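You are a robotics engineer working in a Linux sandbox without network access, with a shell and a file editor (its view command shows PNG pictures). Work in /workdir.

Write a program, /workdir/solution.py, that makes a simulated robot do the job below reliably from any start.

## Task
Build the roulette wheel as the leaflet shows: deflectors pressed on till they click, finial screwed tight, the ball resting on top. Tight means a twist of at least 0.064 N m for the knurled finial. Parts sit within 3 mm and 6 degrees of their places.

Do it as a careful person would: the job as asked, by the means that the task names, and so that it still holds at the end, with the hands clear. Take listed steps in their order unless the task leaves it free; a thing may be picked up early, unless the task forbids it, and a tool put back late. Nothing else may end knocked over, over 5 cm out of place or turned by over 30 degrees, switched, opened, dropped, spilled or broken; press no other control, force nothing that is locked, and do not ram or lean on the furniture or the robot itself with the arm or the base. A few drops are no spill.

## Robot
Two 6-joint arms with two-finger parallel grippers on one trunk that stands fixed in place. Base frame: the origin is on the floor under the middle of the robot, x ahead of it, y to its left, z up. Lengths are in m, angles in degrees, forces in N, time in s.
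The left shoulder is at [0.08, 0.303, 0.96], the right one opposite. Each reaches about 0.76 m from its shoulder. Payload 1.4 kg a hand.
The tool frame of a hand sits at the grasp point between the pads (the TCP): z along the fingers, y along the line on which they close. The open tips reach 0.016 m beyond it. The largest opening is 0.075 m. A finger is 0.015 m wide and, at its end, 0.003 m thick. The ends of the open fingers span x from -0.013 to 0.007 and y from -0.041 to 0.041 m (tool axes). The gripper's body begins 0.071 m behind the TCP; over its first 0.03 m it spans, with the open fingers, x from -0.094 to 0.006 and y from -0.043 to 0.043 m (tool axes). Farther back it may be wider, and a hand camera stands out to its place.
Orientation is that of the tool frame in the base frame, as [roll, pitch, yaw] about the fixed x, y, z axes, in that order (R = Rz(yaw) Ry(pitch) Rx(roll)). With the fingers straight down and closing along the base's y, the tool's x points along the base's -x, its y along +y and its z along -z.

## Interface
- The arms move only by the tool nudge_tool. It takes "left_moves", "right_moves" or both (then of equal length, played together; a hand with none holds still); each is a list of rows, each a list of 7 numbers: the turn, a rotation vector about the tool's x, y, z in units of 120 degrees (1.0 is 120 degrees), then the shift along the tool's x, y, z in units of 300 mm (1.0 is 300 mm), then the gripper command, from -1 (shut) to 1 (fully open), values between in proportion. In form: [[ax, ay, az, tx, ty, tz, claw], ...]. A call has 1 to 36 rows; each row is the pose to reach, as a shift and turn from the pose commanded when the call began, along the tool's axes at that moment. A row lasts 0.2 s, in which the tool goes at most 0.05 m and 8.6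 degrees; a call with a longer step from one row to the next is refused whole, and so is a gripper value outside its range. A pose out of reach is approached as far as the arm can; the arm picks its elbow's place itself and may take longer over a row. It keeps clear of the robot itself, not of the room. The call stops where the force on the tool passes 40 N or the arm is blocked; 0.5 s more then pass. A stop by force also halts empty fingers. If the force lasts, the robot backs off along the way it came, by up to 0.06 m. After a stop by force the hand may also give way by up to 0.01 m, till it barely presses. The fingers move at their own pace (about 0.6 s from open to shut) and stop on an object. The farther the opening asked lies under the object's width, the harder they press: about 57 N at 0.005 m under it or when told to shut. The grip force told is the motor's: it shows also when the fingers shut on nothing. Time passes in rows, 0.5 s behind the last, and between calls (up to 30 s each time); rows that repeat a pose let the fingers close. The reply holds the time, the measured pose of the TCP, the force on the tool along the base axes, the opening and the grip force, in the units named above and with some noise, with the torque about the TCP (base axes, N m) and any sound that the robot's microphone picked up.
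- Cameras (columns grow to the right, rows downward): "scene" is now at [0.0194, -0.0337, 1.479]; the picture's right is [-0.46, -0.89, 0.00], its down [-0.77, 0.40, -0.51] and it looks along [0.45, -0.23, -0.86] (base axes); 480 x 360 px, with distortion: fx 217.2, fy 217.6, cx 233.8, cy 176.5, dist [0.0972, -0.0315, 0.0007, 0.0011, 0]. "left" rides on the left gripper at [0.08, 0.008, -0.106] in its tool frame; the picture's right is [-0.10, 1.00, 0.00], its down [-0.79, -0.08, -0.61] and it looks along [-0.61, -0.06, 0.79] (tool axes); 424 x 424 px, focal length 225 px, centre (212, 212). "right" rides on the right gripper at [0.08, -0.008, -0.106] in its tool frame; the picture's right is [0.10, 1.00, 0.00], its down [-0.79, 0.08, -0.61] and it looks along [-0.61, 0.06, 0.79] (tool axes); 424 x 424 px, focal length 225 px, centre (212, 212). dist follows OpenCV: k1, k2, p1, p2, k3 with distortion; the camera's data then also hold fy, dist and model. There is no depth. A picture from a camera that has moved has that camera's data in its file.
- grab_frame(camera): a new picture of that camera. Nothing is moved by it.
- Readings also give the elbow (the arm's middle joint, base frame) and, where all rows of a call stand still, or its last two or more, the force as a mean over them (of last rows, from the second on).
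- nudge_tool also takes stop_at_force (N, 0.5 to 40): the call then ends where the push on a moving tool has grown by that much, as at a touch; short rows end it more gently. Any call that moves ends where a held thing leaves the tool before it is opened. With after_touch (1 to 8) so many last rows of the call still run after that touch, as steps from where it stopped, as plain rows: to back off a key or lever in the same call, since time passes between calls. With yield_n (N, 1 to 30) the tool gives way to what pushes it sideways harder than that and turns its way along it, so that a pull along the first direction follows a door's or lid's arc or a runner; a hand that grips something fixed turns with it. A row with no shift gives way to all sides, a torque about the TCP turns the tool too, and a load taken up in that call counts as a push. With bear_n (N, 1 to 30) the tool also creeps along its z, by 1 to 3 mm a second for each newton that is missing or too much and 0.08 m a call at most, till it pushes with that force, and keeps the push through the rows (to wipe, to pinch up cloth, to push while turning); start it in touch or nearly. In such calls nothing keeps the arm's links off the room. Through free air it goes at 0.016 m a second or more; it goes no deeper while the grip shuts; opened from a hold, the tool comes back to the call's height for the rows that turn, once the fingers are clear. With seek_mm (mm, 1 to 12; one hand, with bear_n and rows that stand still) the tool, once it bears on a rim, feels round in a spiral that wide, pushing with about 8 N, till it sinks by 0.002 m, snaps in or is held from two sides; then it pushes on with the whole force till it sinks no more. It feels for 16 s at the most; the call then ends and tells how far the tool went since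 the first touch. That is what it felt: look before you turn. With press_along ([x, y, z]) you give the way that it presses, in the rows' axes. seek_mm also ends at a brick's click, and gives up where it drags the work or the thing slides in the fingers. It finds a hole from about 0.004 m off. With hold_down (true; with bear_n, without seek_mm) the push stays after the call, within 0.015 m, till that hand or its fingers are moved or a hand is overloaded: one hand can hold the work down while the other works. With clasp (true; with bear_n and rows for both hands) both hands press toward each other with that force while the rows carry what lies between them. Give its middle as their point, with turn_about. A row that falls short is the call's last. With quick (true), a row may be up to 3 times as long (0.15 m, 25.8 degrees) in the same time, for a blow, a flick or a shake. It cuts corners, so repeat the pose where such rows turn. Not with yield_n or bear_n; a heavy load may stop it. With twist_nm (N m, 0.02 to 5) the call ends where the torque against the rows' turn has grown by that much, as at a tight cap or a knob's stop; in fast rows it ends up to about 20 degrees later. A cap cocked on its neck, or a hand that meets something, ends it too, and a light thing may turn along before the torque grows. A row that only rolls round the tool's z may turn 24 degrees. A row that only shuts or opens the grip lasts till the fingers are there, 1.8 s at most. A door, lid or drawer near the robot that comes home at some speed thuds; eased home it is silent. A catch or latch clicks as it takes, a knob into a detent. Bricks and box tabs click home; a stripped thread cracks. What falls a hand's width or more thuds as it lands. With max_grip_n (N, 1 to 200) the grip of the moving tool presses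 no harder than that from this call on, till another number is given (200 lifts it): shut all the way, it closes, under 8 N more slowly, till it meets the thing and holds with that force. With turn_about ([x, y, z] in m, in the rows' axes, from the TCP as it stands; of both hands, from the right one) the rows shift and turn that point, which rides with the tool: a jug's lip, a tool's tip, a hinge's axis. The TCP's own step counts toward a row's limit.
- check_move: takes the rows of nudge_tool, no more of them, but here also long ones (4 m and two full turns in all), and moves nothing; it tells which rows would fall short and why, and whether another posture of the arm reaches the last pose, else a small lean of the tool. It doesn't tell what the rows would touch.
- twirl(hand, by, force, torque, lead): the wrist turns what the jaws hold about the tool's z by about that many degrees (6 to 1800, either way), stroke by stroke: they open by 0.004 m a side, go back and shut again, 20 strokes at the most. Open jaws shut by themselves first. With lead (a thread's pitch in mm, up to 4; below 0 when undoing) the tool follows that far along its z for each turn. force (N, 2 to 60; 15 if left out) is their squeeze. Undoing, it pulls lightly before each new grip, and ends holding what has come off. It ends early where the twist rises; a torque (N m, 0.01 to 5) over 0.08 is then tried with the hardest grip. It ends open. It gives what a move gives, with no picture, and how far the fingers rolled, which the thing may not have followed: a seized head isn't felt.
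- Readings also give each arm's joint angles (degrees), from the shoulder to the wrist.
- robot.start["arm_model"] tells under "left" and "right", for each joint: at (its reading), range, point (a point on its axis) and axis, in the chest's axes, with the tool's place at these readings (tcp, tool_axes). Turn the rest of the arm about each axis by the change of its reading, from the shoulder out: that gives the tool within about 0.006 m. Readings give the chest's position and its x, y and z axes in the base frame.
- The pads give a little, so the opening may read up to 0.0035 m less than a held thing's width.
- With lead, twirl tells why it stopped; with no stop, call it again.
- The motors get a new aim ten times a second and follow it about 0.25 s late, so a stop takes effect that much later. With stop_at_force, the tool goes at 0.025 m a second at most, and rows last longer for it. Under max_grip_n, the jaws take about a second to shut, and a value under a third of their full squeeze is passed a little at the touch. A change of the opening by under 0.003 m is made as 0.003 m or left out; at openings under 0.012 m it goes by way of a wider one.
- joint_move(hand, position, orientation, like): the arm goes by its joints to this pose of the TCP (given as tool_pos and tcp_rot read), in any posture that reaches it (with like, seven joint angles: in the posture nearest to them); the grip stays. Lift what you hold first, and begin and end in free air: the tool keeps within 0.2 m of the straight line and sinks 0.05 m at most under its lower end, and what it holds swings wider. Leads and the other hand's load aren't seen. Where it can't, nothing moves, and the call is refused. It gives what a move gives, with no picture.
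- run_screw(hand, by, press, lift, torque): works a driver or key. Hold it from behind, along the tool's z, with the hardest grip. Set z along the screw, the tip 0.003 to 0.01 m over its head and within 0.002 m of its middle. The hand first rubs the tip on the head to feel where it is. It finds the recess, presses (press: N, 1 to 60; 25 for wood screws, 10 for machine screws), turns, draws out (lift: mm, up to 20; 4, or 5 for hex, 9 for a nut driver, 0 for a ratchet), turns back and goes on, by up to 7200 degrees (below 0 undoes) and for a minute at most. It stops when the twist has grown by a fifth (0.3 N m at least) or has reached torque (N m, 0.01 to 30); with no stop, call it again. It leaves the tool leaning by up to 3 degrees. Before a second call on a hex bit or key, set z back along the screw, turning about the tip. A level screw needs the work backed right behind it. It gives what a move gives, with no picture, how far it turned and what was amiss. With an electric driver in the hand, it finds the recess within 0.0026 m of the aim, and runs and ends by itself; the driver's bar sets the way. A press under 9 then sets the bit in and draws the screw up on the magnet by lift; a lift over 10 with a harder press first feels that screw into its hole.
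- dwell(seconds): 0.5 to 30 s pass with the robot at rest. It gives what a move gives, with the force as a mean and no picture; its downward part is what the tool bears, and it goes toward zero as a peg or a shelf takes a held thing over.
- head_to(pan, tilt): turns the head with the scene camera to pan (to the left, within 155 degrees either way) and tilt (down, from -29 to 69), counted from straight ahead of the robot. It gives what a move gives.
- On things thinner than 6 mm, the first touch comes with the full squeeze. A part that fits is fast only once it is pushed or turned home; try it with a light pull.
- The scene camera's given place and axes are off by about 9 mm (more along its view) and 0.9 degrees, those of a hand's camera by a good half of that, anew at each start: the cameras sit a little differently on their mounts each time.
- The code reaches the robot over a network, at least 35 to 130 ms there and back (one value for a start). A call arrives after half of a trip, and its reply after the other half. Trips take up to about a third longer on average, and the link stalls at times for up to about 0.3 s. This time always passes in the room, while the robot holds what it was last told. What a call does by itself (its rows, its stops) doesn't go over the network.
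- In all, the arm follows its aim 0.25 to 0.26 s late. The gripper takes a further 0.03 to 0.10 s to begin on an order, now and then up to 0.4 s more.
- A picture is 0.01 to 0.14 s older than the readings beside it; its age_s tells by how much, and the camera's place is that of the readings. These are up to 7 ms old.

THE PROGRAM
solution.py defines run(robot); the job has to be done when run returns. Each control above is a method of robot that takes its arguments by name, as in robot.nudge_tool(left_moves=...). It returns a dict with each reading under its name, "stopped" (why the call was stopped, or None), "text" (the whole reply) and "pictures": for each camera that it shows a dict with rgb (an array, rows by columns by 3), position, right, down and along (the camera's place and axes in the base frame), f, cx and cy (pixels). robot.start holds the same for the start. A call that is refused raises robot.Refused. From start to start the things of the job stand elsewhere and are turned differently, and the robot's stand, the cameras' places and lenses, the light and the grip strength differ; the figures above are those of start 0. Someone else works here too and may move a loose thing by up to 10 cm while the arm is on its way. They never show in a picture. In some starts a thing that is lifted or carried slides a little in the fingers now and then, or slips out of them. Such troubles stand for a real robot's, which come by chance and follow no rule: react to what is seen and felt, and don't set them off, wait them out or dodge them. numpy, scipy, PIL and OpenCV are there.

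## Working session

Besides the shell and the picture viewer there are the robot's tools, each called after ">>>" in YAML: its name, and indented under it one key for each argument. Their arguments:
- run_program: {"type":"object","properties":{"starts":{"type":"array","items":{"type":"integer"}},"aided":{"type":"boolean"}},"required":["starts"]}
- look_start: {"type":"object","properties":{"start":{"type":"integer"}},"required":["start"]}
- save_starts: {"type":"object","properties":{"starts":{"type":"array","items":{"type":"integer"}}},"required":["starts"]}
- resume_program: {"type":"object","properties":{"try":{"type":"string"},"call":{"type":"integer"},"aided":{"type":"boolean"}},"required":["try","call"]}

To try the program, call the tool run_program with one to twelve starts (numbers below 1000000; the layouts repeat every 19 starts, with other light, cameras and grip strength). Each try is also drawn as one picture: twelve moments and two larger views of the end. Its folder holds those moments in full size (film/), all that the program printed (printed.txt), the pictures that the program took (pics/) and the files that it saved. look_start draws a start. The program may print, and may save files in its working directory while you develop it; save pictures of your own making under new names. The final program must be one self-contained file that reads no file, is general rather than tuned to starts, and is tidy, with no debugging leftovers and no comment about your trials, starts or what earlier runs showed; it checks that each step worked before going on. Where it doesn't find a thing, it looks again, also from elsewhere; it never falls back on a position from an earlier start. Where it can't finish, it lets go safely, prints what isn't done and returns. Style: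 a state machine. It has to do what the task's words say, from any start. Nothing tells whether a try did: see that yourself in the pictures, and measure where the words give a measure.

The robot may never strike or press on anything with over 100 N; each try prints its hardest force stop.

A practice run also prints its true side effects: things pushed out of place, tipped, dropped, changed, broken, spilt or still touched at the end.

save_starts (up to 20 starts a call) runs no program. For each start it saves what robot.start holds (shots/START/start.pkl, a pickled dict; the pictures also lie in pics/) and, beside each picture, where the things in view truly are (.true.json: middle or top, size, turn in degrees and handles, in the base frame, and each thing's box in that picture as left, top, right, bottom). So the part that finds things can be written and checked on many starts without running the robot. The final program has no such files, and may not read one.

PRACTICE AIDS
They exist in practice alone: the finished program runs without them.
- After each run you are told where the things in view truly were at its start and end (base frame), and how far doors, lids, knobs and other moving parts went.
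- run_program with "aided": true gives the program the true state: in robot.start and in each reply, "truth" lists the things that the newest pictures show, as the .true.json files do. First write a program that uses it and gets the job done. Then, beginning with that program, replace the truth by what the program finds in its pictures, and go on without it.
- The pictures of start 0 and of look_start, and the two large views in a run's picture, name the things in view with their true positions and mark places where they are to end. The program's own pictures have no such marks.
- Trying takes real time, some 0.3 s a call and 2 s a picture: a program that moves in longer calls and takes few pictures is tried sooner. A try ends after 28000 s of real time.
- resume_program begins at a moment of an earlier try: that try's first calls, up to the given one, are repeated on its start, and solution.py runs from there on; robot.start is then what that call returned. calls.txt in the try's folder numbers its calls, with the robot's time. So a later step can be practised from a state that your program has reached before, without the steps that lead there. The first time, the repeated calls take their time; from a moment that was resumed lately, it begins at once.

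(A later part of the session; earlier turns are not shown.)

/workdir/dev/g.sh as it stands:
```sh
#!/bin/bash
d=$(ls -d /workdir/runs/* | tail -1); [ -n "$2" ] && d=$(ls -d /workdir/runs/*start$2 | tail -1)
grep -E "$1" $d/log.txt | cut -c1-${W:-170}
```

```bash
cd /workdir && cat src/k_fitting.py src/z_machine.py dev/dbg.py
```

```text
# -------------------------------------------------------------------------------------- fitting

class Fitter(Handler):
    """Fits the held part into the bowl.  Heights count from the part's goal."""
    TWIST, TWIST_GRIP, THREAD_PITCH = 0.11, 16, 1 * MM

    def hand_at(self, carry, height):
        return raised(self.bowl.pose @ carry.goal @ inv(carry.part.place), height)

    def offset(self, carry):
        return pos(carry.part.pose) - pos(self.bowl.pose @ carry.goal)

    def align(self, carry, height, within):
        """Brings the part to a height over its goal, by sight."""
        arm = carry.arm
        self.check_grip(arm)
        view = arm.view()
        self.see_held(arm, view)
        if not self.see_bowl(arm, view):
            self.bowl_found = False
            raise Trouble('the bowl is not where it was')
        arm.settle(self.hand_at(carry, height), within)
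        trace('aligned', height / MM, gap(arm.pose, self.hand_at(carry, height)) / spread(MM, DEG))

    def approach(self, carry):
        kind = carry.part.kind
        self.travel(carry.arm, self.hand_at(carry, max(SPINDLE_TOP, kind.gate) + 0.025 - kind.seat))
        self.align(carry, kind.gate - kind.seat + 0.012, 1.2 * MM)

    def lower(self, carry, height, aside=0.0, **options):
        """Lowers the part, which the soft arm does gently; gives the height at which it then is."""
        T = self.hand_at(carry, height)
        carry.arm.line(pose(pos(T) + aside, axes(T)), touching=True, **options)
        trace('lower', height / MM, self.offset(carry) / MM, carry.arm.force, carry.arm.sounds, carry.arm.reply['stopped'])
        return self.offset(carry)[2]

    def feel(self, carry, radius):
        """Rubs the part round in a spiral, with the push that it has; gives the height as above."""
        arm, u = carry.arm, np.arange(1, 33) / 32
        spiral = radius * np.minimum(u / 0.8, (1 - u) / 0.1).clip(0, 1)[:, None] * level(u * 8 * math.pi)
        arm.send(pose(pos(arm.command) + spiral, axes(arm.command)), touching=True)
        trace('feel', self.offset(carry) / MM, arm.force, arm.sounds)
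        return self.offset(carry)[2]

    def engage(self, carry, depth):
        """Gets the part to sink over the top of its peg, spindle or hub by more than `depth`."""
        gate = carry.part.kind.gate - carry.part.kind.seat
        for _ in range(4):
            self.align(carry, gate + 3 * MM, 0.5 * MM)
            if self.lower(carry, gate - depth - 5 * MM) < gate - depth or self.feel(carry, 4.5 * MM) < gate - depth:
                return
            self.lower(carry, gate + 5 * MM)
        raise Trouble(f'the {carry.part.name} did not go on')

    def withdraw(self, carry, gap=4 * MM):
        arm = carry.arm
        arm.rise(0, touching=True)
        self.release(arm, gap)
        arm.rise(max(SPINDLE_TOP + TABLE + TIP + 0.015 - arm.pose[2, 3], 0.035))

    def press_on(self, carry):
        """Presses a deflector onto its peg till it clicks."""
        carry.arm.sounds = ''
        for _ in range(3):
            self.engage(carry, 2.7 * MM)
            for force in (8, 12, 16, 20, 25):
                self.lower(carry, 0, self.offset(carry) * [1, 1, 0], push=-force * UP)
                if carry.arm.sounds:
                    return self.withdraw(carry, 3 * MM)
            self.lower(carry, 0)
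            self.lower(carry, 0.011)
        raise Trouble('the deflector did not click')

    def slide_on(self, carry):
        """Slides a ring down the spindle, as far as the hand can go."""
        kind, aside = carry.part.kind, 0.0
        self.engage(carry, 4 * MM)
        while self.offset(carry)[2] > kind.drop + 2.5 * MM:
            before = self.offset(carry)[2]
            target = max(before - 0.02, kind.drop - 4 * MM)
            if self.lower(carry, target, aside) > max(target + 4 * MM, kind.drop + 2.5 * MM):
                if self.feel(carry, 3 * MM) > before - 2 * MM:
                    break
                aside = self.offset(carry) * [1, 1, 0]
        self.withdraw(carry)

    def stroke_ends(self, carry):
        """How far the hand can swing about the spindle, anticlockwise and clockwise."""
        arm, angles = carry.arm, np.arange(-200, 201, 5) * DEG
        hands = self.bowl.pose @ upright((0, 0, 0), angles) @ carry.goal @ inv(carry.part.place)
        barred = angles[(arm.reaches(hands) < 8 * DEG) | (self.room(hands, 0.036, self.things()) < 3 * MM)]
        return (min(barred[barred > 0].min(initial=4) - 5 * DEG, 100 * DEG),
                max(barred[barred < 0].max(initial=-4) + 5 * DEG, -100 * DEG))

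    def swing_round(self, carry, start, end, height, **options):
        """Swings the hand about the spindle; gives the angle at which it then is."""
        arm, first = carry.arm, self.hand_at(carry, 0)

        def commands(u):
            turns = upright((0, 0, 0), start + u * (end - start))
            hands = raised(self.bowl.pose @ turns @ inv(self.bowl.pose) @ first, height)
            return arm.chain.forward(arm.joints_for(hands) + arm.sag)

        arm.send(arm.eased(commands), **options)
        return heading((inv(self.bowl.pose) @ arm.pose @ inv(first) @ self.bowl.pose)[:, 0])

    def screw_on(self, carry):
        """Screws the finial down, stroke by stroke, till it takes the twist."""
        arm, part = carry.arm, carry.part
        self.engage(carry, 2.7 * MM)
        (back, forth), angle, turned, firm = self.stroke_ends(carry), 0.0, 0.0, 0
        trace('ends', back / DEG, forth / DEG)
        start = 6 * MM
        while turned < 9 * 2 * math.pi:
            height = max(start - self.THREAD_PITCH * turned / (2 * math.pi), 0)
            reached = self.swing_round(carry, angle, forth, height - 3 * MM, touching=True, twist_nm=self.TWIST)
            turned += angle - reached
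            firm = firm + 1 if arm.reply['stopped'] else 0
            trace('stroke', angle / DEG, reached / DEG, turned / DEG, self.offset(carry) / MM, arm.force, arm.reply[arm.side + '_ft_torque'], arm.reply['stopped'], arm.sounds)
            if firm > 1 and turned > 5 * 2 * math.pi:
                return self.withdraw(carry)
            arm.set_opening(part.kind.width + 9 * MM)
            angle = self.swing_round(carry, reached, back, height)
            arm.settle(self.bowl.pose @ upright((0, 0, 0), angle) @ inv(self.bowl.pose) @ self.hand_at(carry, height),
                       1.2 * MM)
            arm.set_opening(0, max_grip_n=self.TWIST_GRIP)
        self.withdraw(carry)
        raise Trouble('the finial did not get tight')

    def lay_on(self, carry):
        """Lays the ball into the finial's cup."""
        self.align(carry, 4 * MM, 0.5 * MM)
        self.align(carry, 4 * MM, 0.5 * MM)
        self.lower(carry, -3 * MM)
        self.withdraw(carry, 5 * MM)

    def seen_height(self, arm, part, seat):
        """How far above its seat a part shows, on the seat's axis; None if it does not show there."""
        view = self.look_at(arm, pos(self.bowl.pose @ seat), 0.17, pitch=12 * DEG)
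        self.see_bowl(arm, view)
        T, best = self.bowl.pose @ seat, (0.25, None)
        for height in np.arange(0, part.kind.gate - part.kind.seat + 8 * MM, 8 * MM):
            shifts = grid(steps(MM, 0.5 * MM), steps(MM, 0.5 * MM), steps(4 * MM, 0.5 * MM))
            edges = view.outline(part.shape, raised(T, height), self.things(part))
            scores = view.score_shifts(edges, raised(T, height), shifts, 0.7)
            if scores.max() > best[0]:
                best = scores.max(), height + shifts[scores.argmax(), 2]
        trace('height', part.name, best[0], best[1] and best[1] / MM)
        return best[1]


# ---------------------------------------------------------------------------- the state machine

State = Enum('State', 'START FIND_BOWL SURVEY CHOOSE SEARCH INSPECT PICK SET_DOWN FIT VERIFY RECOVER FINISH END')


class Builder(Fitter):
    """Each state is the method of its name, and gives the next state."""
    ORDER = 'spacer', 'bearing', 'wheel', 'cone', 'turret', 'cross', 'collar', 'finial', 'ball'
    MOST_TROUBLES, MOST_CARRIES = 8, 12

    def __init__(self, robot):
        super().__init__(robot)
        pegs = [('deflector', PEG_RADIUS * level(angle)) for angle in QUARTERS]
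        self.todo = [(KINDS[name], pose(place + KINDS[name].seat * UP))
                     for name, place in pegs + [(name, 0) for name in self.ORDER]]
        self.fitted, self.inspected = [], set()
        self.carry = None
        self.troubles = self.carries = self.searches = 0

    def run(self):
        state = State.START
        while state is not State.END:
            trace('STATE', state.name, len(self.todo), self.arms[0].reply['clock'])
            try:
                state = getattr(self, 'on_' + state.name.lower())()
            except (Trouble, self.robot.Refused) as trouble:
                print(f'{state.name}: {trouble}')
                self.troubles += 1
                state = State.END if state is State.FINISH else State.RECOVER
        print('Not done: ' + ', '.join(kind.name for kind, _ in self.todo) if self.todo else 'The wheel is built.')

    def on_start(self):
        self.park()
        return State.FIND_BOWL

    def on_find_bowl(self):
        self.find_bowl()
        return State.SURVEY if self.border is None else State.CHOOSE

    def on_survey(self):
        self.look_for_parts(pos(self.bowl.pose), 0.56)
        return State.CHOOSE

    def on_choose(self):
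        """Picks the next carry: of a part for the leaflet's next step, or of one that is in its way."""
        if not self.todo or self.carries > self.MOST_CARRIES:
            return State.FINISH
        kind = self.todo[0][0]
        seats = [seat for other, seat in self.todo if other is kind]
        held = [arm.held for arm in self.arms if arm.held]
        parts = held or [part for part in self.things(self.bowl, self.leaflet, *self.fitted) if part.kind is kind]
        if not parts:
            return State.SEARCH
        self.carry = self.plan(parts, seats if parts[0].kind is kind and self.troubles < 2 or not held else [])
        if self.carry.part is None and not held:
            for other in self.in_the_way(parts):
                self.carry = self.plan([other], [])
                if self.carry.part:
                    break
        if self.carry.part is None:
            unsure = [part for part in parts if part not in self.inspected]
            if held or not unsure:
                self.inspected.clear()
                raise Trouble(f'no way to carry the {parts[0].name}')
            self.carry = Carry(np.inf, unsure[0])
        return self.next_for_carry()

    def next_for_carry(self):
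        carry = self.carry
        trace('carry', carry.part.name, carry.cost, carry.arm and carry.arm.side, carry.arm and (carry.part.kind.pitch[carry.grasp[1]] / DEG), 'seat' if carry.seat is not None else 'table', None if carry.goal is None else pos(carry.goal))
        if carry.part.carrier in self.arms:
            return State.SET_DOWN if carry.seat is None else State.FIT
        return State.PICK if carry.part in self.inspected else State.INSPECT

    def on_search(self):
        """Looks where the missing part may have got to, then under what leans, then everywhere."""
        if self.leads:
            self.look_for_parts(self.leads.pop(), 0.15)
            return State.CHOOSE
        for part in self.things(self.bowl, self.leaflet, *self.fitted):
            if part.askew:
                self.carry = self.plan([part], [])
                if self.carry.part:
                    return self.next_for_carry()
        self.searches += 1
        return State.SURVEY if self.searches < 4 else State.FINISH

    def on_inspect(self):
        if self.inspect(self.carry.part):
            self.inspected.add(self.carry.part)
        else:
            self.mistake(self.carry.part)
        return State.CHOOSE

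    def mistake(self, part):
        print(f'The {part.name} is not where it seemed to be.')
        self.mistaken.append((part.kind, pos(part.pose)))
        self.lose(part)

    def on_pick(self):
        self.carries += 1
        self.inspected.discard(self.carry.part)
        if self.pick(self.carry):
            return self.next_for_carry()
        self.mistake(self.carry.part)
        return State.CHOOSE

    def on_set_down(self):
        self.set_down(self.carry)
        return State.CHOOSE

    def on_fit(self):
        self.approach(self.carry)
        way = {'deflector': self.press_on, 'finial': self.screw_on, 'ball': self.lay_on}
        way.get(self.carry.part.name, self.slide_on)(self.carry)
        return State.VERIFY

    def on_verify(self):
        part, seat = self.carry.part, self.carry.seat
        part.place = self.carry.goal
        height = self.seen_height(self.carry.arm, part, seat)
        self.fitted.append(part)
        self.todo = [step for step in self.todo if step[1] is not seat]
        self.troubles = self.carries = self.searches = 0
        return State.CHOOSE

    def on_recover(self):
        if self.troubles > self.MOST_TROUBLES:
            return State.FINISH
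        if self.working:
            self.working.rise(max(TABLE + SPINDLE_TOP + 0.05 - self.working.pose[2, 3], 0))
        return State.CHOOSE if self.bowl_found else State.FIND_BOWL

    def on_finish(self):
        self.use(None)
        return State.END


def run(robot):
    Builder(robot).run()

import pickle, time, traceback
np.set_printoptions(linewidth=200,suppress=True,precision=2)
class Rec:
    def __init__(s,robot): s.r=robot; s.start=robot.start; s.Refused=robot.Refused; s.log=[]; s.pics=0
    def __getattr__(s,name):
        def call(**kw):
            rep=getattr(s.r,name)(**kw); s.log.append((name,kw,rep,None))
            if rep.get('heard'): print('   HEARD',rep['heard'],'call',len(s.log))
            if rep.get('stopped'): print('   STOPPED',str(rep['stopped'])[:80],'call',len(s.log))
            return rep
        return call
_print=print
_LOG=open('log.txt','w')
def print(*a): _print(*a,file=_LOG,flush=True)
def show_truth(robot,name):
    T=[r for n,kw,r,_ in robot.log if n=='grab_frame'][-1].get('truth') or []; bw=[t for t in T if 'bowl' in t['name']]
    for t in T:
        if name in t['name'] and bw and norm(np.subtract(t['centre'],bw[0]['centre'])[:2])<0.15:
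            B=upright([*bw[0]['centre'][:2],TABLE],bw[0]['yaw']*DEG); print('  TRUTH',t['name'],(np.array(t['centre'])-pos(B))@axes(B)*1e3,'yaw',t['yaw']-bw[0]['yaw'],'tilt',t['tilt'])
_verify=Builder.on_verify
def _v(self):
    r=_verify(self); show_truth(self.robot,self.carry.part.name); return r
Builder.on_verify=_v
def trace(*items):
    if items[0]=='STATE': items+=('call',len(ROBOT.log),'cpu',int(time.process_time()))
    print(*[f'{x:.2f}' if isinstance(x,float) else x for x in items])
def run(robot):
    global ROBOT
    ROBOT=Rec(robot); b=Builder(ROBOT)
    try: b.run()
    except Exception: print(traceback.format_exc()); _print(traceback.format_exc()[-400:])
    _print('left',[k.name for k,_ in b.todo])
    pickle.dump((robot.start,ROBOT.log,None),open('log.pkl','wb'))
```

```bash
cd /workdir && for s in 8 9 10; do echo "=== $s"; W=170 dev/g.sh '^(found|carry|  TRUTH|The |[A-Z_]+:|STATE (SURVEY|FINISH|SEARCH)|   (STOP))' $s; done
```

```text
=== 8
STATE SURVEY 13 23.10 call 14 cpu 2
found wheel 0.92 [ 0.53 -0.69  0.75] 0.00
found cone 1.34 [ 0.37 -0.06  0.75] 0.00
found turret 0.73 [ 0.39 -0.93  0.75] 29.40
found finial 1.10 [ 0.47 -0.12  0.75] 0.00
found bearing 0.96 [ 0.33 -0.5   0.74] 0.00
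found collar 1.31 [ 0.56 -0.04  0.74] 0.00
found ball 1.66 [ 0.38 -0.51  0.75] 0.00
found spacer 1.51 [ 0.32 -0.62  0.74] 0.00
found cross 0.68 [0.49 0.14 0.74] 0.00
found deflector 0.80 [0.51 0.01 0.74] 0.00
found deflector 0.73 [ 0.55 -0.08  0.74] 0.00
found deflector 0.73 [0.3  0.06 0.74] 0.00
found deflector 0.70 [ 0.6  -0.2   0.74] 0.00
carry deflector 1.23 right 1.00 seat [-0.1   0.    0.05]
carry deflector 1.20 right 1.00 seat [-0.1   0.    0.05]
The deflector is not where it seemed to be.
carry deflector 1.51 right 17.00 seat [0.1  0.   0.05]
carry deflector 1.51 right 17.00 seat [0.1  0.   0.05]
carry deflector 1.51 right 17.00 seat [0.1  0.   0.05]
  TRUTH diamond deflector [104.  -0.  55.] yaw 181.0 tilt 0
carry deflector 1.88 right -3.00 seat [-0.1   0.    0.05]
carry deflector 2.03 right 21.00 seat [-0.1   0.    0.05]
carry deflector 2.03 right 21.00 seat [-0.1   0.    0.05]
  TRUTH diamond deflector [104.  -0.  55.] yaw 181.0 tilt 0
  TRUTH diamond deflector [-104.    0.   55.] yaw 0.0 tilt 0
carry deflector 4.22 right 1.00 table [ 0.32 -0.57  0.73]
carry deflector 4.21 right 1.00 table [ 0.32 -0.57  0.73]
carry deflector 4.21 right 1.00 table [ 0.32 -0.57  0.73]
carry deflector 1.57 right 1.00 seat [-0.   -0.1   0.05]
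carry deflector 1.57 right 1.00 seat [-0.   -0.1   0.05]
carry deflector 1.57 right 1.00 seat [-0.   -0.1   0.05]
  TRUTH diamond deflector [104.  -0.  55.] yaw 181.0 tilt 0
  TRUTH diamond deflector [  -0. -104.   55.] yaw 0.0 tilt 0
  TRUTH diamond deflector [-104.    0.   55.] yaw 0.0 tilt 0
STATE SEARCH 10 313.00 call 195 cpu 47
SEARCH: the left camera did not see the bowl where it was
STATE SEARCH 10 354.80 call 214 cpu 49
STATE SURVEY 10 354.80 call 214 cpu 49
found deflector 0.71 [ 0.6  -0.3   0.74] 0.00
carry deflector 5.20 right 13.00 table [ 0.32 -0.57  0.73]
carry deflector 3.89 right -11.00 seat [0.   0.1  0.05]
The deflector is not where it seemed to be.
STATE SEARCH 10 421.90 call 253 cpu 58
found deflector 0.78 [ 0.6  -0.3   0.74] 0.00
carry deflector 5.17 right 13.00 table [ 0.43 -0.56  0.73]
carry deflector 2.75 right 1.00 seat [0.   0.1  0.05]
carry deflector 2.75 right 1.00 seat [0.   0.1  0.05]
FIT: the deflector did not go on
carry deflector 1.02 right 1.00 table [ 0.41 -0.54  0.73]
carry deflector 2.08 right 1.00 seat [0.   0.1  0.05]
carry deflector 2.08 right 1.00 seat [0.   0.1  0.05]
carry deflector 2.08 right 1.00 seat [0.   0.1  0.05]
FIT: the deflector did not go on
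carry deflector 1.02 right 1.00 table [ 0.41 -0.54  0.73]
carry deflector 2.08 right 1.00 seat [0.   0.1  0.05]
carry deflector 2.08 right 1.00 seat [0.   0.1  0.05]
carry deflector 2.08 right 1.00 seat [0.   0.1  0.05]
FIT: the deflector did not go on
carry deflector 1.02 right 1.00 table [ 0.41 -0.54  0.73]
carry deflector 2.08 right 1.00 seat [0.   0.1  0.05]
carry deflector 2.09 right 1.00 seat [0.   0.1  0.05]
carry deflector 2.09 right 1.00 seat [0.   0.1  0.05]
FIT: the deflector did not go on
carry deflector 1.02 right 1.00 table [ 0.41 -0.54  0.73]
carry deflector 2.09 right 1.00 seat [0.   0.1  0.05]
carry deflector 2.09 right 1.00 seat [0.   0.1  0.05]
carry deflector 2.09 right 1.00 seat [0.   0.1  0.05]
FIT: the deflector did not go on
carry deflector 1.02 right 1.00 table [ 0.41 -0.54  0.73]
carry deflector 2.09 right 1.00 seat [0.   0.1  0.05]
carry deflector 2.09 right 1.00 seat [0.   0.1  0.05]
carry deflector 2.09 right 1.00 seat [0.   0.1  0.05]
FIT: the deflector did not go on
carry deflector 0.99 right 1.00 table [ 0.44 -0.53  0.73]
carry deflector 2.09 right 1.00 seat [0.   0.1  0.05]
carry deflector 2.09 right 1.00 seat [0.   0.1  0.05]
carry deflector 2.09 right 1.00 seat [0.   0.1  0.05]
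FIT: the deflector did not go on
carry deflector 1.02 right 1.00 table [ 0.41 -0.54  0.73]
carry deflector 2.09 right 1.00 seat [0.   0.1  0.05]
carry deflector 2.09 right 1.00 seat [0.   0.1  0.05]
carry deflector 2.09 right 1.00 seat [0.   0.1  0.05]
FIT: the deflector did not go on
STATE FINISH 10 1370.40 call 931 cpu 91
=== 9
STATE SURVEY 13 22.90 call 14 cpu 2
found wheel 0.82 [ 0.61 -0.64  0.75] 0.00
found cone 1.42 [ 0.44 -0.07  0.76] 7.77
found turret 1.25 [ 0.6  -0.09  0.75] 0.00
found finial 0.98 [ 0.31 -0.06  0.75] 0.00
found bearing 0.86 [ 0.31 -0.55  0.74] 0.00
found collar 0.98 [ 0.51 -0.02  0.74] 0.00
found ball 1.60 [ 0.39 -0.51  0.75] 0.00
found spacer 1.47 [ 0.43 -0.59  0.74] 0.00
found cross 0.93 [ 0.5  -0.11  0.74] 0.00
found deflector 0.79 [ 0.61 -0.03  0.74] 0.00
found deflector 0.69 [0.42 0.04 0.74] 0.00
found deflector 0.56 [0.29 0.06 0.74] 0.00
found deflector 0.48 [ 0.41 -0.58  0.74] 0.00
carry deflector 1.29 right 1.00 seat [-0.1   0.    0.05]
carry deflector 1.24 right 1.00 seat [-0.1   0.    0.05]
The deflector is not where it seemed to be.
carry deflector 1.30 right 9.00 seat [-0.1   0.    0.05]
carry deflector 1.31 right 9.00 seat [-0.1   0.    0.05]
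carry deflector 1.31 right 9.00 seat [-0.1   0.    0.05]
  TRUTH diamond deflector [-104.12    0.45   55.  ] yaw 0.0 tilt 0
carry deflector 1.68 right 13.00 seat [0.1  0.   0.05]
carry deflector 1.69 right 13.00 seat [0.1  0.   0.05]
The deflector is not where it seemed to be.
carry deflector 4.15 left 37.00 table [ 0.31 -0.18  0.73]
carry deflector 4.23 left 37.00 table [ 0.31 -0.18  0.73]
PICK: a pose is out of reach
carry deflector 4.73 left 41.00 table [ 0.31 -0.12  0.73]
carry deflector 3.66 left 37.00 table [ 0.31 -0.18  0.73]
carry deflector 3.66 left 37.00 table [ 0.31 -0.18  0.73]
carry deflector 1.31 right 9.00 seat [0.1  0.   0.05]
carry deflector 1.30 right 9.00 seat [0.1  0.   0.05]
carry deflector 1.30 right 9.00 seat [0.1  0.   0.05]
  TRUTH diamond deflector [104.12  -0.45  55.  ] yaw 181.0 tilt 0
  TRUTH diamond deflector [-104.12    0.45   55.  ] yaw 0.0 tilt 0
STATE SEARCH 11 313.70 call 185 cpu 49
found deflector 0.53 [ 0.28 -0.49  0.74] 0.00
found deflector 0.42 [ 0.36 -0.61  0.74] 0.00
carry deflector 1.44 right 1.00 seat [-0.   -0.1   0.05]
The deflector is not where it seemed to be.
carry deflector 1.52 right 1.00 seat [-0.   -0.1   0.05]
carry deflector 1.49 right 1.00 seat [-0.   -0.1   0.05]
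The deflector is not where it seemed to be.
STATE SEARCH 11 335.10 call 200 cpu 52
found deflector 0.54 [ 0.19 -0.81  0.74] 0.00
found deflector 0.51 [ 0.34 -0.56  0.74] 0.00
carry deflector 1.45 right 1.00 seat [-0.   -0.1   0.05]
carry deflector 2.35 right 13.00 seat [-0.   -0.1   0.05]
carry deflector 2.41 right 17.00 seat [-0.   -0.1   0.05]
The deflector is not where it seemed to be.
carry deflector 3.97 right 1.00 table [ 0.36 -0.1   0.73]
The deflector is not where it seemed to be.
STATE SEARCH 11 358.00 call 215 cpu 56
found deflector 0.54 [ 0.34 -0.67  0.74] 0.00
found deflector 0.52 [ 0.3  -0.51  0.74] 0.00
carry deflector 1.45 right 1.00 seat [-0.   -0.1   0.05]
carry deflector 1.45 right 1.00 seat [-0.   -0.1   0.05]
The deflector is not where it seemed to be.
carry deflector 1.49 right 1.00 seat [-0.   -0.1   0.05]
carry deflector 1.63 right 1.00 seat [-0.   -0.1   0.05]
The deflector is not where it seemed to be.
STATE SEARCH 11 392.00 call 246 cpu 60
found deflector 0.42 [ 0.29 -0.91  0.74] 0.00
found deflector 0.42 [ 0.22 -0.86  0.74] 0.00
carry deflector 4.51 right 29.00 table [ 0.33 -0.17  0.73]
carry deflector 3.40 right 33.00 seat [-0.   -0.1   0.05]
The deflector is not where it seemed to be.
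carry deflector inf None None table None
The deflector is not where it seemed to be.
STATE SEARCH 11 414.60 call 263 cpu 64
found deflector 0.49 [ 0.36 -0.95  0.74] 0.00
carry deflector inf None None table None
CHOOSE: no way to carry the deflector
carry deflector inf None None table None
CHOOSE: no way to carry the deflector
carry deflector inf None None table None
CHOOSE: no way to carry the deflector
carry deflector inf None None table None
CHOOSE: no way to carry the deflector
carry deflector inf None None table None
CHOOSE: no way to carry the deflector
carry deflector inf None None table None
CHOOSE: no way to carry the deflector
carry deflector inf None None table None
CHOOSE: no way to carry the deflector
carry deflector inf None None table None
CHOOSE: no way to carry the deflector
carry deflector inf None None table None
CHOOSE: no way to carry the deflector
STATE FINISH 11 484.10 call 309 cpu 72
=== 10
STATE SURVEY 13 23.60 call 14 cpu 2
SURVEY: the left camera did not see the bowl where it was
STATE SURVEY 13 89.00 call 49 cpu 5
found wheel 0.82 [ 0.57 -0.61  0.75] 0.00
found cone 1.30 [ 0.37 -0.09  0.75] 0.00
found turret 0.96 [0.45 0.04 0.75] 23.63
found finial 0.78 [ 0.2  -0.25  0.75] 93.39
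found bearing 1.03 [ 0.44 -0.59  0.74] 0.00
found collar 1.15 [ 0.51 -0.05  0.74] 0.00
found ball 1.46 [ 0.37 -0.52  0.75] 0.00
found spacer 1.34 [ 0.35 -0.58  0.74] 0.00
found cross 0.85 [ 0.62 -0.07  0.74] 0.00
found deflector 0.77 [ 0.52 -0.12  0.74] 0.00
found deflector 0.56 [0.47 0.15 0.74] 0.00
found deflector 0.50 [0.41 0.23 0.74] 0.00
found deflector 0.48 [0.41 0.05 0.74] 0.00
carry deflector 1.75 right 9.00 seat [-0.1   0.    0.05]
carry deflector 1.74 right 9.00 seat [-0.1   0.    0.05]
carry deflector 1.74 right 9.00 seat [-0.1   0.    0.05]
FIT: the deflector did not go on
carry deflector 1.07 right 9.00 table [ 0.47 -0.12  0.73]
carry deflector 1.46 right 1.00 seat [-0.   -0.1   0.05]
carry deflector 1.46 right 1.00 seat [-0.   -0.1   0.05]
carry deflector 1.46 right 1.00 seat [-0.   -0.1   0.05]
  TRUTH diamond deflector [  -0.63 -104.04   55.  ] yaw -1.0 tilt 0
carry deflector 2.87 right 41.00 seat [0.1  0.   0.05]
INSPECT: the left camera did not see the bowl where it was
carry deflector 2.86 right 41.00 seat [0.1  0.   0.05]
INSPECT: the left camera did not see the bowl where it was
carry deflector 2.86 right 41.00 seat [0.1  0.   0.05]
INSPECT: the left camera did not see the bowl where it was
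carry deflector 2.86 right 41.00 seat [0.1  0.   0.05]
INSPECT: the left camera did not see the bowl where it was
carry deflector 2.86 right 41.00 seat [0.1  0.   0.05]
INSPECT: the left camera did not see the bowl where it was
carry deflector 2.85 right 41.00 seat [0.1  0.   0.05]
INSPECT: the left camera did not see the bowl where it was
carry deflector 2.86 right 41.00 seat [0.1  0.   0.05]
INSPECT: the left camera did not see the bowl where it was
carry deflector 2.86 right 41.00 seat [0.1  0.   0.05]
INSPECT: the left camera did not see the bowl where it was
carry deflector 2.86 right 41.00 seat [0.1  0.   0.05]
INSPECT: the left camera did not see the bowl where it was
STATE FINISH 12 636.20 call 346 cpu 62
```

```bash
cd /workdir && cat dev/env.py dev/sv.py dev/t27.py; ls dev; cat layouts.txt | head -40
```

```text
import glob,pickle,json,sys,time
for _f in sorted(glob.glob('/workdir/src/[a-y]_*.py')): exec(compile(open(_f).read(),_f,'exec'))
np.set_printoptions(linewidth=200,suppress=True,precision=2)
def canvas(view,s=1): return cv2.resize(np.uint8(view.image[...,::-1]),None,fx=s,fy=s,interpolation=cv2.INTER_CUBIC)
def draw(im,view,shape,T,s=1,col=(0,255,0),others=(),r=0,every=2.5):
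    e=view.outline(shape,T,others,every)
    for u in view.trace(e,T)[0]: cv2.circle(im,tuple(np.int32(np.round((u+0.5)*s-0.5))),r,col,-1)
def sheet(L,n,name='z'):
    L=list(L); L+=[np.zeros_like(L[0])]*(-len(L)%n)
    cv2.imwrite(f'/workdir/pics/{name}.png',np.vstack([np.hstack(L[k:k+n]) for k in range(0,len(L),n)]))
exec(open('/workdir/dev/env.py').read())
NAMES={'white spacer':'spacer','ball bearing':'bearing','numbered wheel':'wheel','wooden cone':'cone','brass turret':'turret','cross handle':'cross','red collar':'collar','roulette ball':'ball','knurled finial':'finial','diamond deflector':'deflector'}
def load(n):
    d=glob.glob(f'/workdir/runs/*_start{n}/survey.pkl')[-1]
    out,T0,T1=pickle.load(open(d,'rb'))
    views=[]
    for o in out:
        p=o['pic']; v=View(p['rgb'],o['hand']@o['mount'],p['f'],(p['cx']-.5,p['cy']-.5))
        for c in sides(FINGER.corners,o['opening'])+[PALM.corners]: v.cover(apply(o['hand'],c))
        views.append(v)
    tb=[t for t in T0 if 'bowl' in t['name']][0]
    W=out[-1]['bowl']@inv(upright([*tb['centre'][:2],TABLE],tb['yaw']*DEG))
    things=[]
    for t in T1+sum([o['truth'] for o in out],[])+T0:
        if t['name'] in NAMES and not any(t['name']==u['name'] and (norm(np.subtract(t['centre'],u['centre']))<0.005 or 'defl' not in t['name']) for u in things): things.append(t)
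    tr=[(NAMES[t['name']],apply(W,np.array([t['centre']]))[0],t['yaw']*DEG+heading(W[:,0]),t['tilt']) for t in things]
    return views,out,tr
exec(open('/workdir/dev/sv.py').read())
for n in range(19,38):
    views,out,tr=load(n); B=out[-1]['bowl']
    print(n,n%19,len(tr),''.join(o['side'][0] for o in out),' '.join(f"{name[:4]}({int(p[0])},{int(p[1])}{f',t{tilt:.0f}' if tilt>1 else ''})" for name,c,yaw,tilt in sorted(tr,key=lambda t:t[0]) for p in [(c-pos(B))@axes(B)*1e3]))
aid.py
ba.py
bowl_fit.pkl
bowlba.py
close.pkl
data.py
dbg.py
det.py
det.sh
e1.py
e2.py
e3.py
e4.py
e5.py
e6.py
edges.py
env.py
errfit.py
g.sh
grip_fit.pkl
grip_obs.pkl
gripba.py
gripba2.py
kin.py
lib0.py
prof.py
rec.py
replay.py
sight.pkl
slam.py
sv.py
t10.py
t11.py
t12.py
t13.py
t2.py
t20.py
t21.py
t22.py
t23.py
t24.py
t25.py
t26.py
t27.py
t28.py
t29.py
t3.py
t30.py
t31.py
t32.py
t33.py
t34.py
t35.py
t4.py
t5.py
t6.py
t7.py
t8.py
t9.py
t_kin.py
x1.py
x10.py
x2.py
x3.py
x4.py
x5.py
x6.py
x7.py
x8.py
x9.py
zoom.py
--- 0 [-27.3, 59.6] [0.3164, 0.3472, 0.9707] [0.1586, -0.5402, 1.0134] [0.0, -0.0, 0.9599]
  roulette bowl        [0.434, -0.383, 0.797] [0.278, 0.278, 0.124] yaw -90.0 tilt 0 
  white spacer         [0.35, -0.636, 0.741] [0.022, 0.022, 0.012] yaw 166.0 tilt 0 
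  ball bearing         [0.315, -0.682, 0.74] [0.03, 0.03, 0.01] yaw -172.0 tilt 0 
  numbered wheel       [0.505, -0.65, 0.752] [0.17, 0.17, 0.034] yaw -94.0 tilt 0 
  wooden cone          [0.319, -0.162, 0.749] [0.098, 0.098, 0.028] yaw -94.0 tilt 0 
  brass turret         [0.41, -0.05, 0.747] [0.036, 0.036, 0.025] yaw 104.0 tilt 0 
  cross handle         [0.44, -0.15, 0.74] [0.071, 0.071, 0.011] yaw 177.0 tilt 0 
  red collar           [0.562, -0.026, 0.738] [0.02, 0.02, 0.007] yaw -53.0 tilt 0 
  roulette ball        [0.35, -0.57, 0.753] [0.016, 0.016, 0.016] yaw -119.0 tilt 0 
  knurled finial       [0.581, -0.119, 0.747] [0.026, 0.026, 0.024] yaw -111.0 tilt 0 
  diamond deflector    [0.468, -0.038, 0.74] [0.025, 0.012, 0.01] yaw 63.0 tilt 0 
  diamond deflector    [0.504, 0.044, 0.74] [0.025, 0.012, 0.01] yaw 151.0 tilt 0 
  ball stand           [0.35, -0.57, 0.741] [0.032, 0.032, 0.012] yaw -119.0 tilt 0 
  brown chip carrier   [0.556, 0.67, 0.87] [0.166, 0.11, 0.271] yaw -60.0 tilt 0 {'handles': [[0.556, 0.67, 1.0]]}
--- 1 [-33.4, 50.5] [0.3171, 0.3484, 0.9717] [0.2485, -0.3834, 0.9726] [-0.0001, 0.0, 0.96]
  roulette bowl        [0.393, -0.383, 0.797] [0.278, 0.278, 0.124] yaw -93.0 tilt 0 
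  white spacer         [0.325, -0.644, 0.741] [0.022, 0.022, 0.012] yaw -124.0 tilt 0 
  numbered wheel       [0.45, -0.681, 0.752] [0.17, 0.17, 0.034] yaw -89.0 tilt 0 
  wooden cone          [0.556, -0.096, 0.755] [0.098, 0.098, 0.028] yaw 133.0 tilt 7 
  brass turret         [0.492, 0.017, 0.747] [0.036, 0.036, 0.025] yaw -102.0 tilt 0 
  cross handle         [0.532, -0.16, 0.741] [0.071, 0.071, 0.011] yaw -102.0 tilt 0 
  red collar           [0.507, 0.053, 0.738] [0.02, 0.02, 0.007] yaw 150.0 tilt 0 
  roulette ball        [0.262, -0.577, 0.753] [0.016, 0.016, 0.016] yaw -104.0 tilt 0 
  knurled finial       [0.385, -0.049, 0.747] [0.026, 0.026, 0.024] yaw -178.0 tilt 0 
  diamond deflector    [0.459, -0.181, 0.74] [0.025, 0.012, 0.01] yaw -84.0 tilt 0 
  diamond deflector    [0.411, -0.189, 0.74] [0.025, 0.012, 0.01] yaw -124.0 tilt 0 
  diamond deflector    [0.393, 0.051, 0.74] [0.025, 0.012, 0.01] yaw 53.0 tilt 0 
  diamond deflector    [0.374, -0.143, 0.74] [0.025, 0.012, 0.01] yaw 102.0 tilt 0 
  ball stand           [0.262, -0.577, 0.741] [0.032, 0.032, 0.012] yaw -104.0 tilt 0 
  price card           [0.528, 0.625, 0.96] [0.07, 0.032, 0.04] yaw -62.0 tilt 0 
  brown chip carrier   [0.506, 0.67, 0.87] [0.166, 0.11, 0.271] yaw -60.0 tilt 0 {'handles': [[0.506, 0.67, 1.0]]}
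--- 2 [8.7, 60.0] [0.2934, 0.2641, 1.0299] [0.2944, -0.413, 0.9707] [0.0001, -0.0, 0.9599]
  roulette bowl        [0.535, 0.002, 0.797] [0.278, 0.278, 0.124] yaw -45.0 tilt 0 
  white spacer         [0.703, -0.256, 0.741] [0.022, 0.022, 0.012] yaw 141.0 tilt 0 
  ball bearing         [0.602, -0.245, 0.74] [0.03, 0.03, 0.01] yaw 100.0 tilt 0 
  numbered wheel       [0.789, -0.128, 0.752] [0.17, 0.17, 0.034] yaw -52.0 tilt 0 
  wooden cone          [0.316, 0.107, 0.749] [0.098, 0.098, 0.028] yaw -19.0 tilt 0 
  brass turret         [0.508, 0.237, 0.747] [0.036, 0.036, 0.025] yaw -134.0 tilt 0 
  cross handle         [0.447, 0.208, 0.74] [0.071, 0.071, 0.011] yaw -48.0 tilt 0 
```

```bash
cd /workdir && grep -n -B12 -m1 "not where it seemed" runs/032_start8/log.txt | cut -c1-170; echo ....; grep -n -B25 -m1 "camera did not see" runs/032_start8/log.txt | cut -c1-170; echo ....;  grep -n -B45 -m1 "did not go on" runs/032_start8/log.txt | cut -c1-170; ls runs/032_start8 runs/032_start8/pics | head -30
```

```text
39-see deflector 0.40 92 5.71 [ -2.9   13.29  -2.17  -0.56  -0.71 -17.71]
40-STATE CHOOSE 13 108.70 call 47 cpu 34
41-carry deflector 1.20 right 1.00 seat [-0.1   0.    0.05]
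42-STATE PICK 13 108.70 call 47 cpu 34
43-see deflector 0.42 91 5.02 [-0.71 -0.01 -3.63 -0.45 -1.1   0.43]
44-settled [ 1.44  1.48  2.99  0.24 -0.24  0.03]
45-see deflector 0.39 109 2.69 [ 0.21 -1.25  1.1   0.63  0.27  0.65]
46-settled [-0.37  0.42 -0.26 -0.23  0.12  0.24]
47-see deflector 0.39 119 8.31 [-0.6  -1.28 -0.35  0.76  0.33 -1.17]
48-settled [ 0.43  1.04  1.28  0.27 -0.22  0.02]
49-see deflector 0.28 119 3.04 [-0.37 -0.67 -0.36  0.54  0.32 -0.86]
50-gripped 0.00 42.70 [ 0.07 -0.48  0.95  0.05  0.04  0.02]
51:The deflector is not where it seemed to be.
....
154-carry deflector 1.57 right 1.00 seat [-0.   -0.1   0.05]
155-STATE FIT 11 283.40 call 177 cpu 47
156-held 0.70 50 [ 0.03  0.06  0.02  0.06 -0.83  0.4 ]
157-see bowl 1.45 169 4.77 [-0.69  1.39  0.72  0.05  0.28  0.25]
158-aligned 18.00 [ 0.65 -0.46 -0.42  0.06  0.17  0.18]
159-held 0.71 50 [ 0.19  0.02 -0.24 -0.05 -0.45  0.72]
160-see bowl 1.39 84 2.67 [ 0.02  0.5   0.66 -0.16  0.03  0.18]
161-aligned 9.00 [-0.12  0.39 -0.17 -0.04 -0.09  0.1 ]
162-lower -1.70 [0.53 0.08 3.39] [-1.6  0.6  6. ]  None
163-   HEARD snap call 189
164-feel [ 0.27  0.34 -0.82] [-0.8 -1.3  3.7] snap
165-lower 0.00 [-0.21 -0.73 -0.98] [ 0.4 -2.5  9.1] snap None
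166-STATE VERIFY 11 309.40 call 193 cpu 47
167-see bowl 1.35 141 1.00 [-0.73 -0.73 -0.45 -0.1   0.17 -0.05]
168-height deflector 0.67 -1.00
169-  TRUTH diamond deflector [104.  -0.  55.] yaw 181.0 tilt 0
170-  TRUTH diamond deflector [  -0. -104.   55.] yaw 0.0 tilt 0
171-  TRUTH diamond deflector [-104.    0.   55.] yaw 0.0 tilt 0
172-STATE CHOOSE 10 313.00 call 195 cpu 47
173-STATE SEARCH 10 313.00 call 195 cpu 47
174-scan right [0.28 0.07 0.74] 46
175-see bowl 1.18 233 26.79 [-6.98  4.51 -4.01 -0.13  1.83  9.12]
176-see bowl 1.12 226 60.39 [ 5.36  0.71  6.32 -2.05 -1.8  -0.32]
177-see bowl 1.15 226 55.14 [ 5.76  4.73 -5.69  2.11  0.24 -0.14]
178-see bowl 1.18 229 26.10 [ 7.21  2.46  1.3   0.2  -1.22 -0.15]
179:SEARCH: the left camera did not see the bowl where it was
....
218-STATE CHOOSE 10 434.60 call 262 cpu 59
219-carry deflector 5.17 right 13.00 table [ 0.43 -0.56  0.73]
220-STATE INSPECT 10 434.60 call 262 cpu 60
221-see deflector 0.00 0 13.64 [-19.58  -3.41   0.39   2.07  -0.37   5.97]
222-see deflector 0.70 27 1.85 [ -0.15   1.52   0.15   0.07  -0.06 -16.06]
223-STATE CHOOSE 10 440.50 call 266 cpu 60
224-carry deflector 2.75 right 1.00 seat [0.   0.1  0.05]
225-STATE PICK 10 440.50 call 266 cpu 60
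226-see deflector 0.65 92 23.24 [-0.22  2.42 -5.89  1.03  0.17 11.41]
227-settled [-2.25  0.84 -1.83  0.07 -0.26  0.13]
228-see deflector 0.67 113 6.01 [-0.17 -0.48  0.57  0.46 -0.85  3.02]
229-settled [ 2.72  2.07  1.04 -0.19 -0.89 -0.78]
230-see deflector 0.70 110 15.57 [-1.74 -0.51 -0.    0.21 -0.67  1.41]
231-settled [ 3.67  3.74  4.38 -0.16 -1.24 -1.12]
232-see deflector 0.69 96 8.38 [-1.19 -0.6  -0.08  0.13  0.04  1.2 ]
233-gripped 11.40 55.60 [ 3.19  2.28  3.25 -0.12 -0.37 -1.49]
234-carry deflector 2.75 right 1.00 seat [0.   0.1  0.05]
235-STATE FIT 10 467.50 call 291 cpu 61
236-held 0.91 60 [-0.52  0.12 -0.12 -0.03 -0.24  0.22]
237-see bowl 1.30 162 5.79 [ 1.03 -2.4   2.04 -0.21 -0.11  0.14]
238-aligned 18.00 [-0.19  0.13  0.75 -0.07 -0.04  0.15]
239-held 0.73 61 [-0.46  0.12 -0.23 -0.04 -0.16  0.28]
240-see bowl 1.31 88 4.61 [ 0.39 -0.79  0.59  0.12  0.01  0.34]
241-aligned 9.00 [-0.52  0.47  0.05 -0.13  0.06  0.07]
242-lower -1.70 [ 0.56 -1.03  4.49] [1.3 1.1 4.5]  None
243-feel [ 0.67 -0.74  4.74] [1.4 0.7 2.9] 
244-lower 11.00 [-0.07 -0.75  9.68] [ 0.1 -0.2 -0.5]  None
245-held 0.81 60 [-0.45  0.03 -0.04 -0.05 -0.06  0.56]
246-see bowl 1.30 81 1.26 [ 0.21 -0.05 -0.03  0.15  0.04 -0.03]
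247-aligned 9.00 [-0.14  0.06 -0.42 -0.04  0.07  0.16]
248-lower -1.70 [2.39 0.34 4.54] [0.8 0.1 3.5]  None
249-feel [ 2.55 -0.16  4.47] [-0.1  0.2  2.9] 
250-lower 11.00 [ 0.59 -0.03 12.3 ] [-0.8 -0.2 -0.6]  None
251-held 0.78 60 [-0.61  0.01 -0.05 -0.   -0.62  0.6 ]
252-see bowl 1.31 82 1.48 [ 0.06 -0.11  0.17  0.13  0.    0.12]
253-aligned 9.00 [-0.15  0.28  0.13 -0.04 -0.22  0.06]
254-lower -1.70 [ 0.34 -0.04  4.75] [-1.6  0.7  2. ]  None
255-feel [ 1.17 -0.58  4.64] [1.5 0.6 2.9] 
256-lower 11.00 [-0.64  0.03 10.1 ] [-0.3  0.2 -0.2]  None
257-held 0.79 63 [-0.27  0.03 -0.06  0.01  0.95  0.45]
258-see bowl 1.33 79 0.86 [ 0.02 -0.05  0.26  0.1   0.03  0.02]
259-aligned 9.00 [-0.18  0.04 -0.56 -0.07  0.11 -0.05]
260-lower -1.70 [1.82 0.05 4.6 ] [-0.5  0.2  2.8]  None
261-feel [1.87 0.35 4.71] [-0.4 -0.4  2.7] 
262-lower 11.00 [-1.94  0.31  6.79] [-0.4 -0.3 -0.7]  None
263:FIT: the deflector did not go on
runs/032_start8:
calls.txt
film
film.png
log.pkl
log.txt
pics
printed.txt
solution.py

runs/032_start8/pics:
000_left.json
000_left.png
000_right.json
000_right.png
000_scene.json
000_scene.png
007_scene.json
007_scene.png
009_right.json
009_right.png
012_right.json
012_right.png
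014_right.json
014_right.png
017_right.json
017_right.png
021_right.json
021_right.png
023_right.json
```

View /workdir/runs/032_start8/film.png

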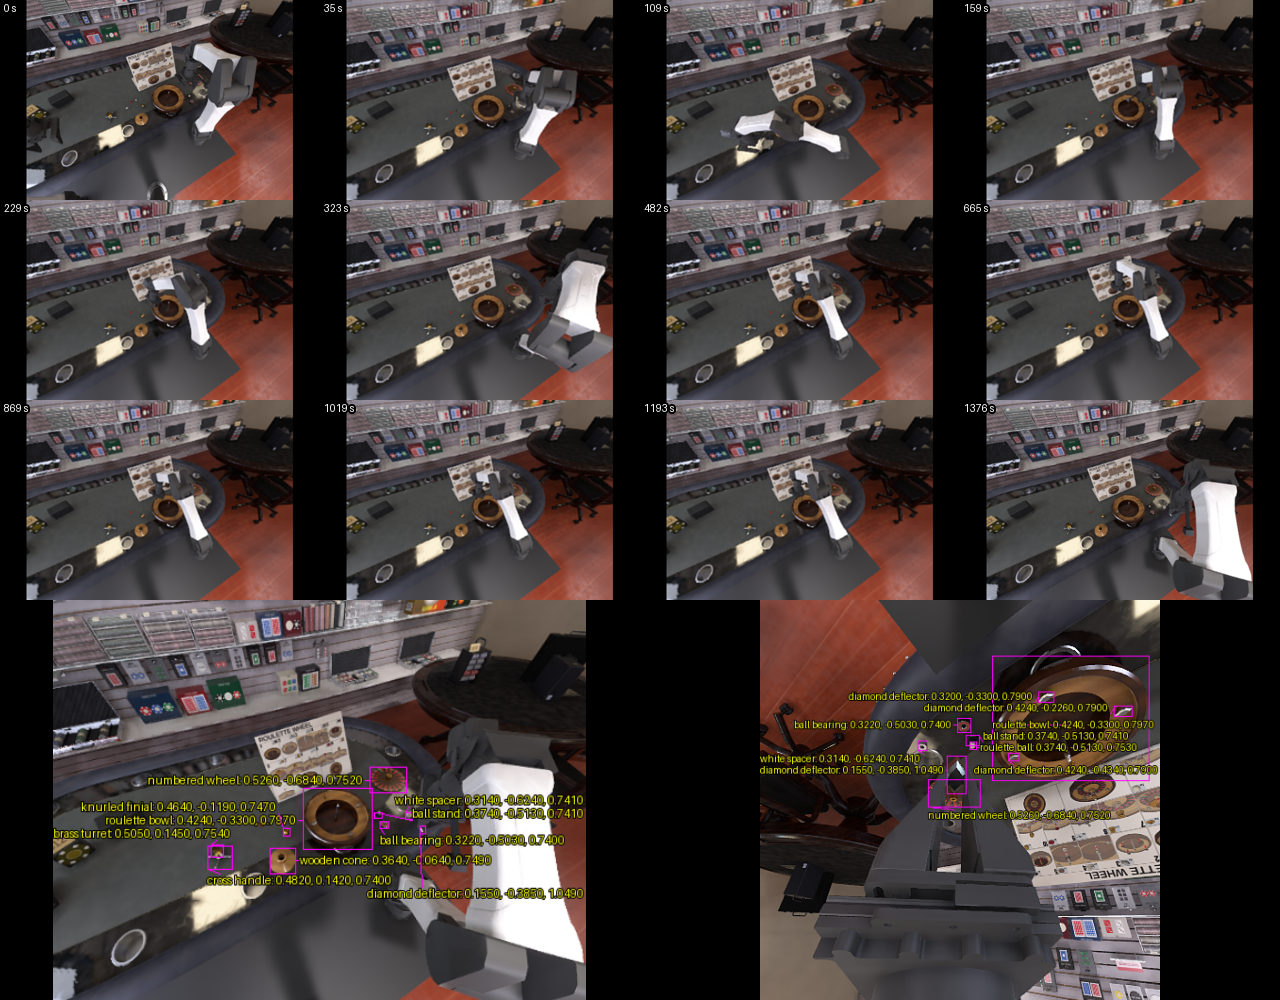

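```bash
cd /workdir && sed -n 1,39p runs/032_start8/log.txt | cut -c1-150; cat runs/032_start8/printed.txt | head; cat dev/zoom.py; cat dev/replay.py | head -40
```

```text
STATE START 13 0.00 call 0 cpu 0
STATE FIND_BOWL 13 4.20 call 4 cpu 0
see bowl 1.38 206 0.66 [-4.95  7.13  0.19 -0.4   0.77 -1.86]
see bowl 1.39 178 2.30 [-2.46  0.62 -0.54 -0.15  0.6  -0.06]
see bowl 1.34 200 1.69 [ 1.24  1.27  0.58  0.31 -0.17  0.18]
see bowl 1.29 203 0.69 [ 0.53  0.75 -0.16  0.12  0.04  0.01]
STATE SURVEY 13 23.10 call 14 cpu 2
scan right [ 0.43 -0.09  0.74] 872
scan right [ 0.43 -0.57  0.74] 656
scan right [ 0.27 -0.49  0.74] 555
scan right [ 0.27 -0.19  0.74] 441
scan right [ 0.63 -0.11  0.74] 368
scan right [ 0.51 -0.77  0.74] 270
scan right [ 0.59 -0.51  0.74] 238
scan right [0.51 0.11 0.74] 166
scan right [ 0.59 -0.35  0.74] 166
scan right [ 0.63 -0.41  0.74] 160
scan right [ 0.59 -0.27  0.74] 159
scan right [ 0.27 -0.75  0.74] 113
scan right [ 0.21 -0.37  0.74] 98
scan right [ 0.55 -0.43  0.74] 98
scan right [ 0.53 -0.21  0.74] 98
found wheel 0.92 [ 0.53 -0.69  0.75] 0.00
found cone 1.34 [ 0.37 -0.06  0.75] 0.00
found turret 0.73 [ 0.39 -0.93  0.75] 29.40
found finial 1.10 [ 0.47 -0.12  0.75] 0.00
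found bearing 0.96 [ 0.33 -0.5   0.74] 0.00
found collar 1.31 [ 0.56 -0.04  0.74] 0.00
found ball 1.66 [ 0.38 -0.51  0.75] 0.00
found spacer 1.51 [ 0.32 -0.62  0.74] 0.00
found cross 0.68 [0.49 0.14 0.74] 0.00
found deflector 0.80 [0.51 0.01 0.74] 0.00
found deflector 0.73 [ 0.55 -0.08  0.74] 0.00
found deflector 0.73 [0.3  0.06 0.74] 0.00
found deflector 0.70 [ 0.6  -0.2   0.74] 0.00
STATE CHOOSE 13 75.40 call 45 cpu 33
carry deflector 1.23 right 1.00 seat [-0.1   0.    0.05]
STATE INSPECT 13 75.40 call 45 cpu 33
see deflector 0.40 92 5.71 [ -2.9   13.29  -2.17  -0.56  -0.71 -17.71]
left ['deflector', 'spacer', 'bearing', 'wheel', 'cone', 'turret', 'cross', 'collar', 'finial', 'ball']
import sys,cv2,numpy as np
run=sys.argv[1]; half=int(sys.argv[2]); L=[]
for n in sys.argv[3:]:
    import glob
    im=cv2.imread(glob.glob(f'/workdir/runs/{run}/pics/{int(n):03d}_*.png')[0])
    if half: im=im[180-half:180+half,218-half:218+half]
    im=cv2.resize(im[::-1,::-1],(400,400),interpolation=cv2.INTER_CUBIC); cv2.putText(im,n,(3,15),0,0.5,(0,255,0)); L.append(im)
L+=[L[0]*0]*(-len(L)%4 if len(L)>4 else 0)
cv2.imwrite('/workdir/pics/z.png',np.vstack([np.hstack(L[k:k+4]) for k in range(0,len(L),4)]))
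exec(open('/workdir/dev/env.py').read())
class Fake:
    def __init__(s,st): s.start=st
def views_of(run):
    """calibrated hand views of a data run"""
    st,log,truth=pickle.load(open(f'/workdir/runs/{run}/log.pkl','rb'))
    b=Bench(Fake(st)); A={a.side:a for a in b.arms}; out=[]; shots={'left':[],'right':[]}; last=None; items=[]
    for n,kw,r,tag in log:
        if n=='grab_frame':
            c=kw['camera']
            if c=='scene':
                v=head_view(r['pictures'][c]); p,_=spot_bowl(v); T,_=spot_leaflet(v,p); b.leaflet=Thing(LEAFLET,T); b.calibration.set_bowl(upright(p,heading(T[:,0])),0.015,0.2); b.head=v
            else: items.append((c,r['pictures'][c],last,tag,r.get('truth')))
        else: last=r
    for c,a in A.items():
        I=[i for i in items if i[0]==c]
        if not I: continue
        a.mount,_=fit_mount(a.mount,[(i[1],i[2][c+'_gripper_width']) for i in I[:4]])
        for k,i in enumerate(I):
            a.take(i[2]); v=a.view(i[1]); v.arm=a; v.tag=i[3]; v.truth=i[4]; v.hand=a.pose; v.run=run
            if k<7: b.see_bowl(a,v); v.tag='bowl'
            v.bowl=b.bowl.pose; out.append(v)
    tb=[t for t in truth if 'bowl' in t['name']][0]
    b.W=b.bowl.pose@inv(upright([*tb['centre'][:2],TABLE],tb['yaw']*DEG))
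    return b,out,truth
SH={'white spacer':'SPACER','ball bearing':'BEARING','numbered wheel':'WHEEL','wooden cone':'CONE','brass turret':'TURRET','cross handle':'CROSS','red collar':'COLLAR','roulette ball':'BALL','knurled finial':'FINIAL','diamond deflector':'DEFLECTOR','ball stand':'STAND'}
def true_pose(b,t):
    return b.W@upright([*t['centre'][:2],TABLE+(0.010 if t['name']=='roulette ball' else 0)],t['yaw']*DEG)
def crop(v,T,shape,size=200,zoom=None,overlay=True,fn=None):
    c=v.project(apply(T,shape.centre[None]))[0]; r=shape.reach*v.focal/norm(v.eye-pos(T))*1.35
    s=size/(2*r); M=np.array([[-s,0,size/2+s*c[0]],[0,-s,size/2+s*c[1]]])
    im=cv2.warpAffine(np.uint8(np.clip(255*(v.image[...,::-1]/255)**0.7,0,255)),M,(size,size),flags=cv2.INTER_CUBIC)
    if overlay:
        e=v.outline(shape,T)
        for u in v.trace(e,T)[0]@M[:,:2].T+M[:,2]: cv2.circle(im,tuple(np.int32(np.round(u))),1 if size>220 else 0,(0,255,0),-1)
    return im
def near_fit(v,shape,T,yaw=False):
    e=v.outline(shape,T); sh=grid(steps(0.008,0.0007),steps(0.008,0.0007),[0]); T0=T
    T=moved(T,np.r_[sh[v.score_shifts(e,T,sh,1.0).argmax()],0,0,0])
    return fit([(v,shape)],T,T0,variances([0.01,0.01,0.001,0.004,0.004,0.05]),(2,1.5,1.5))
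```

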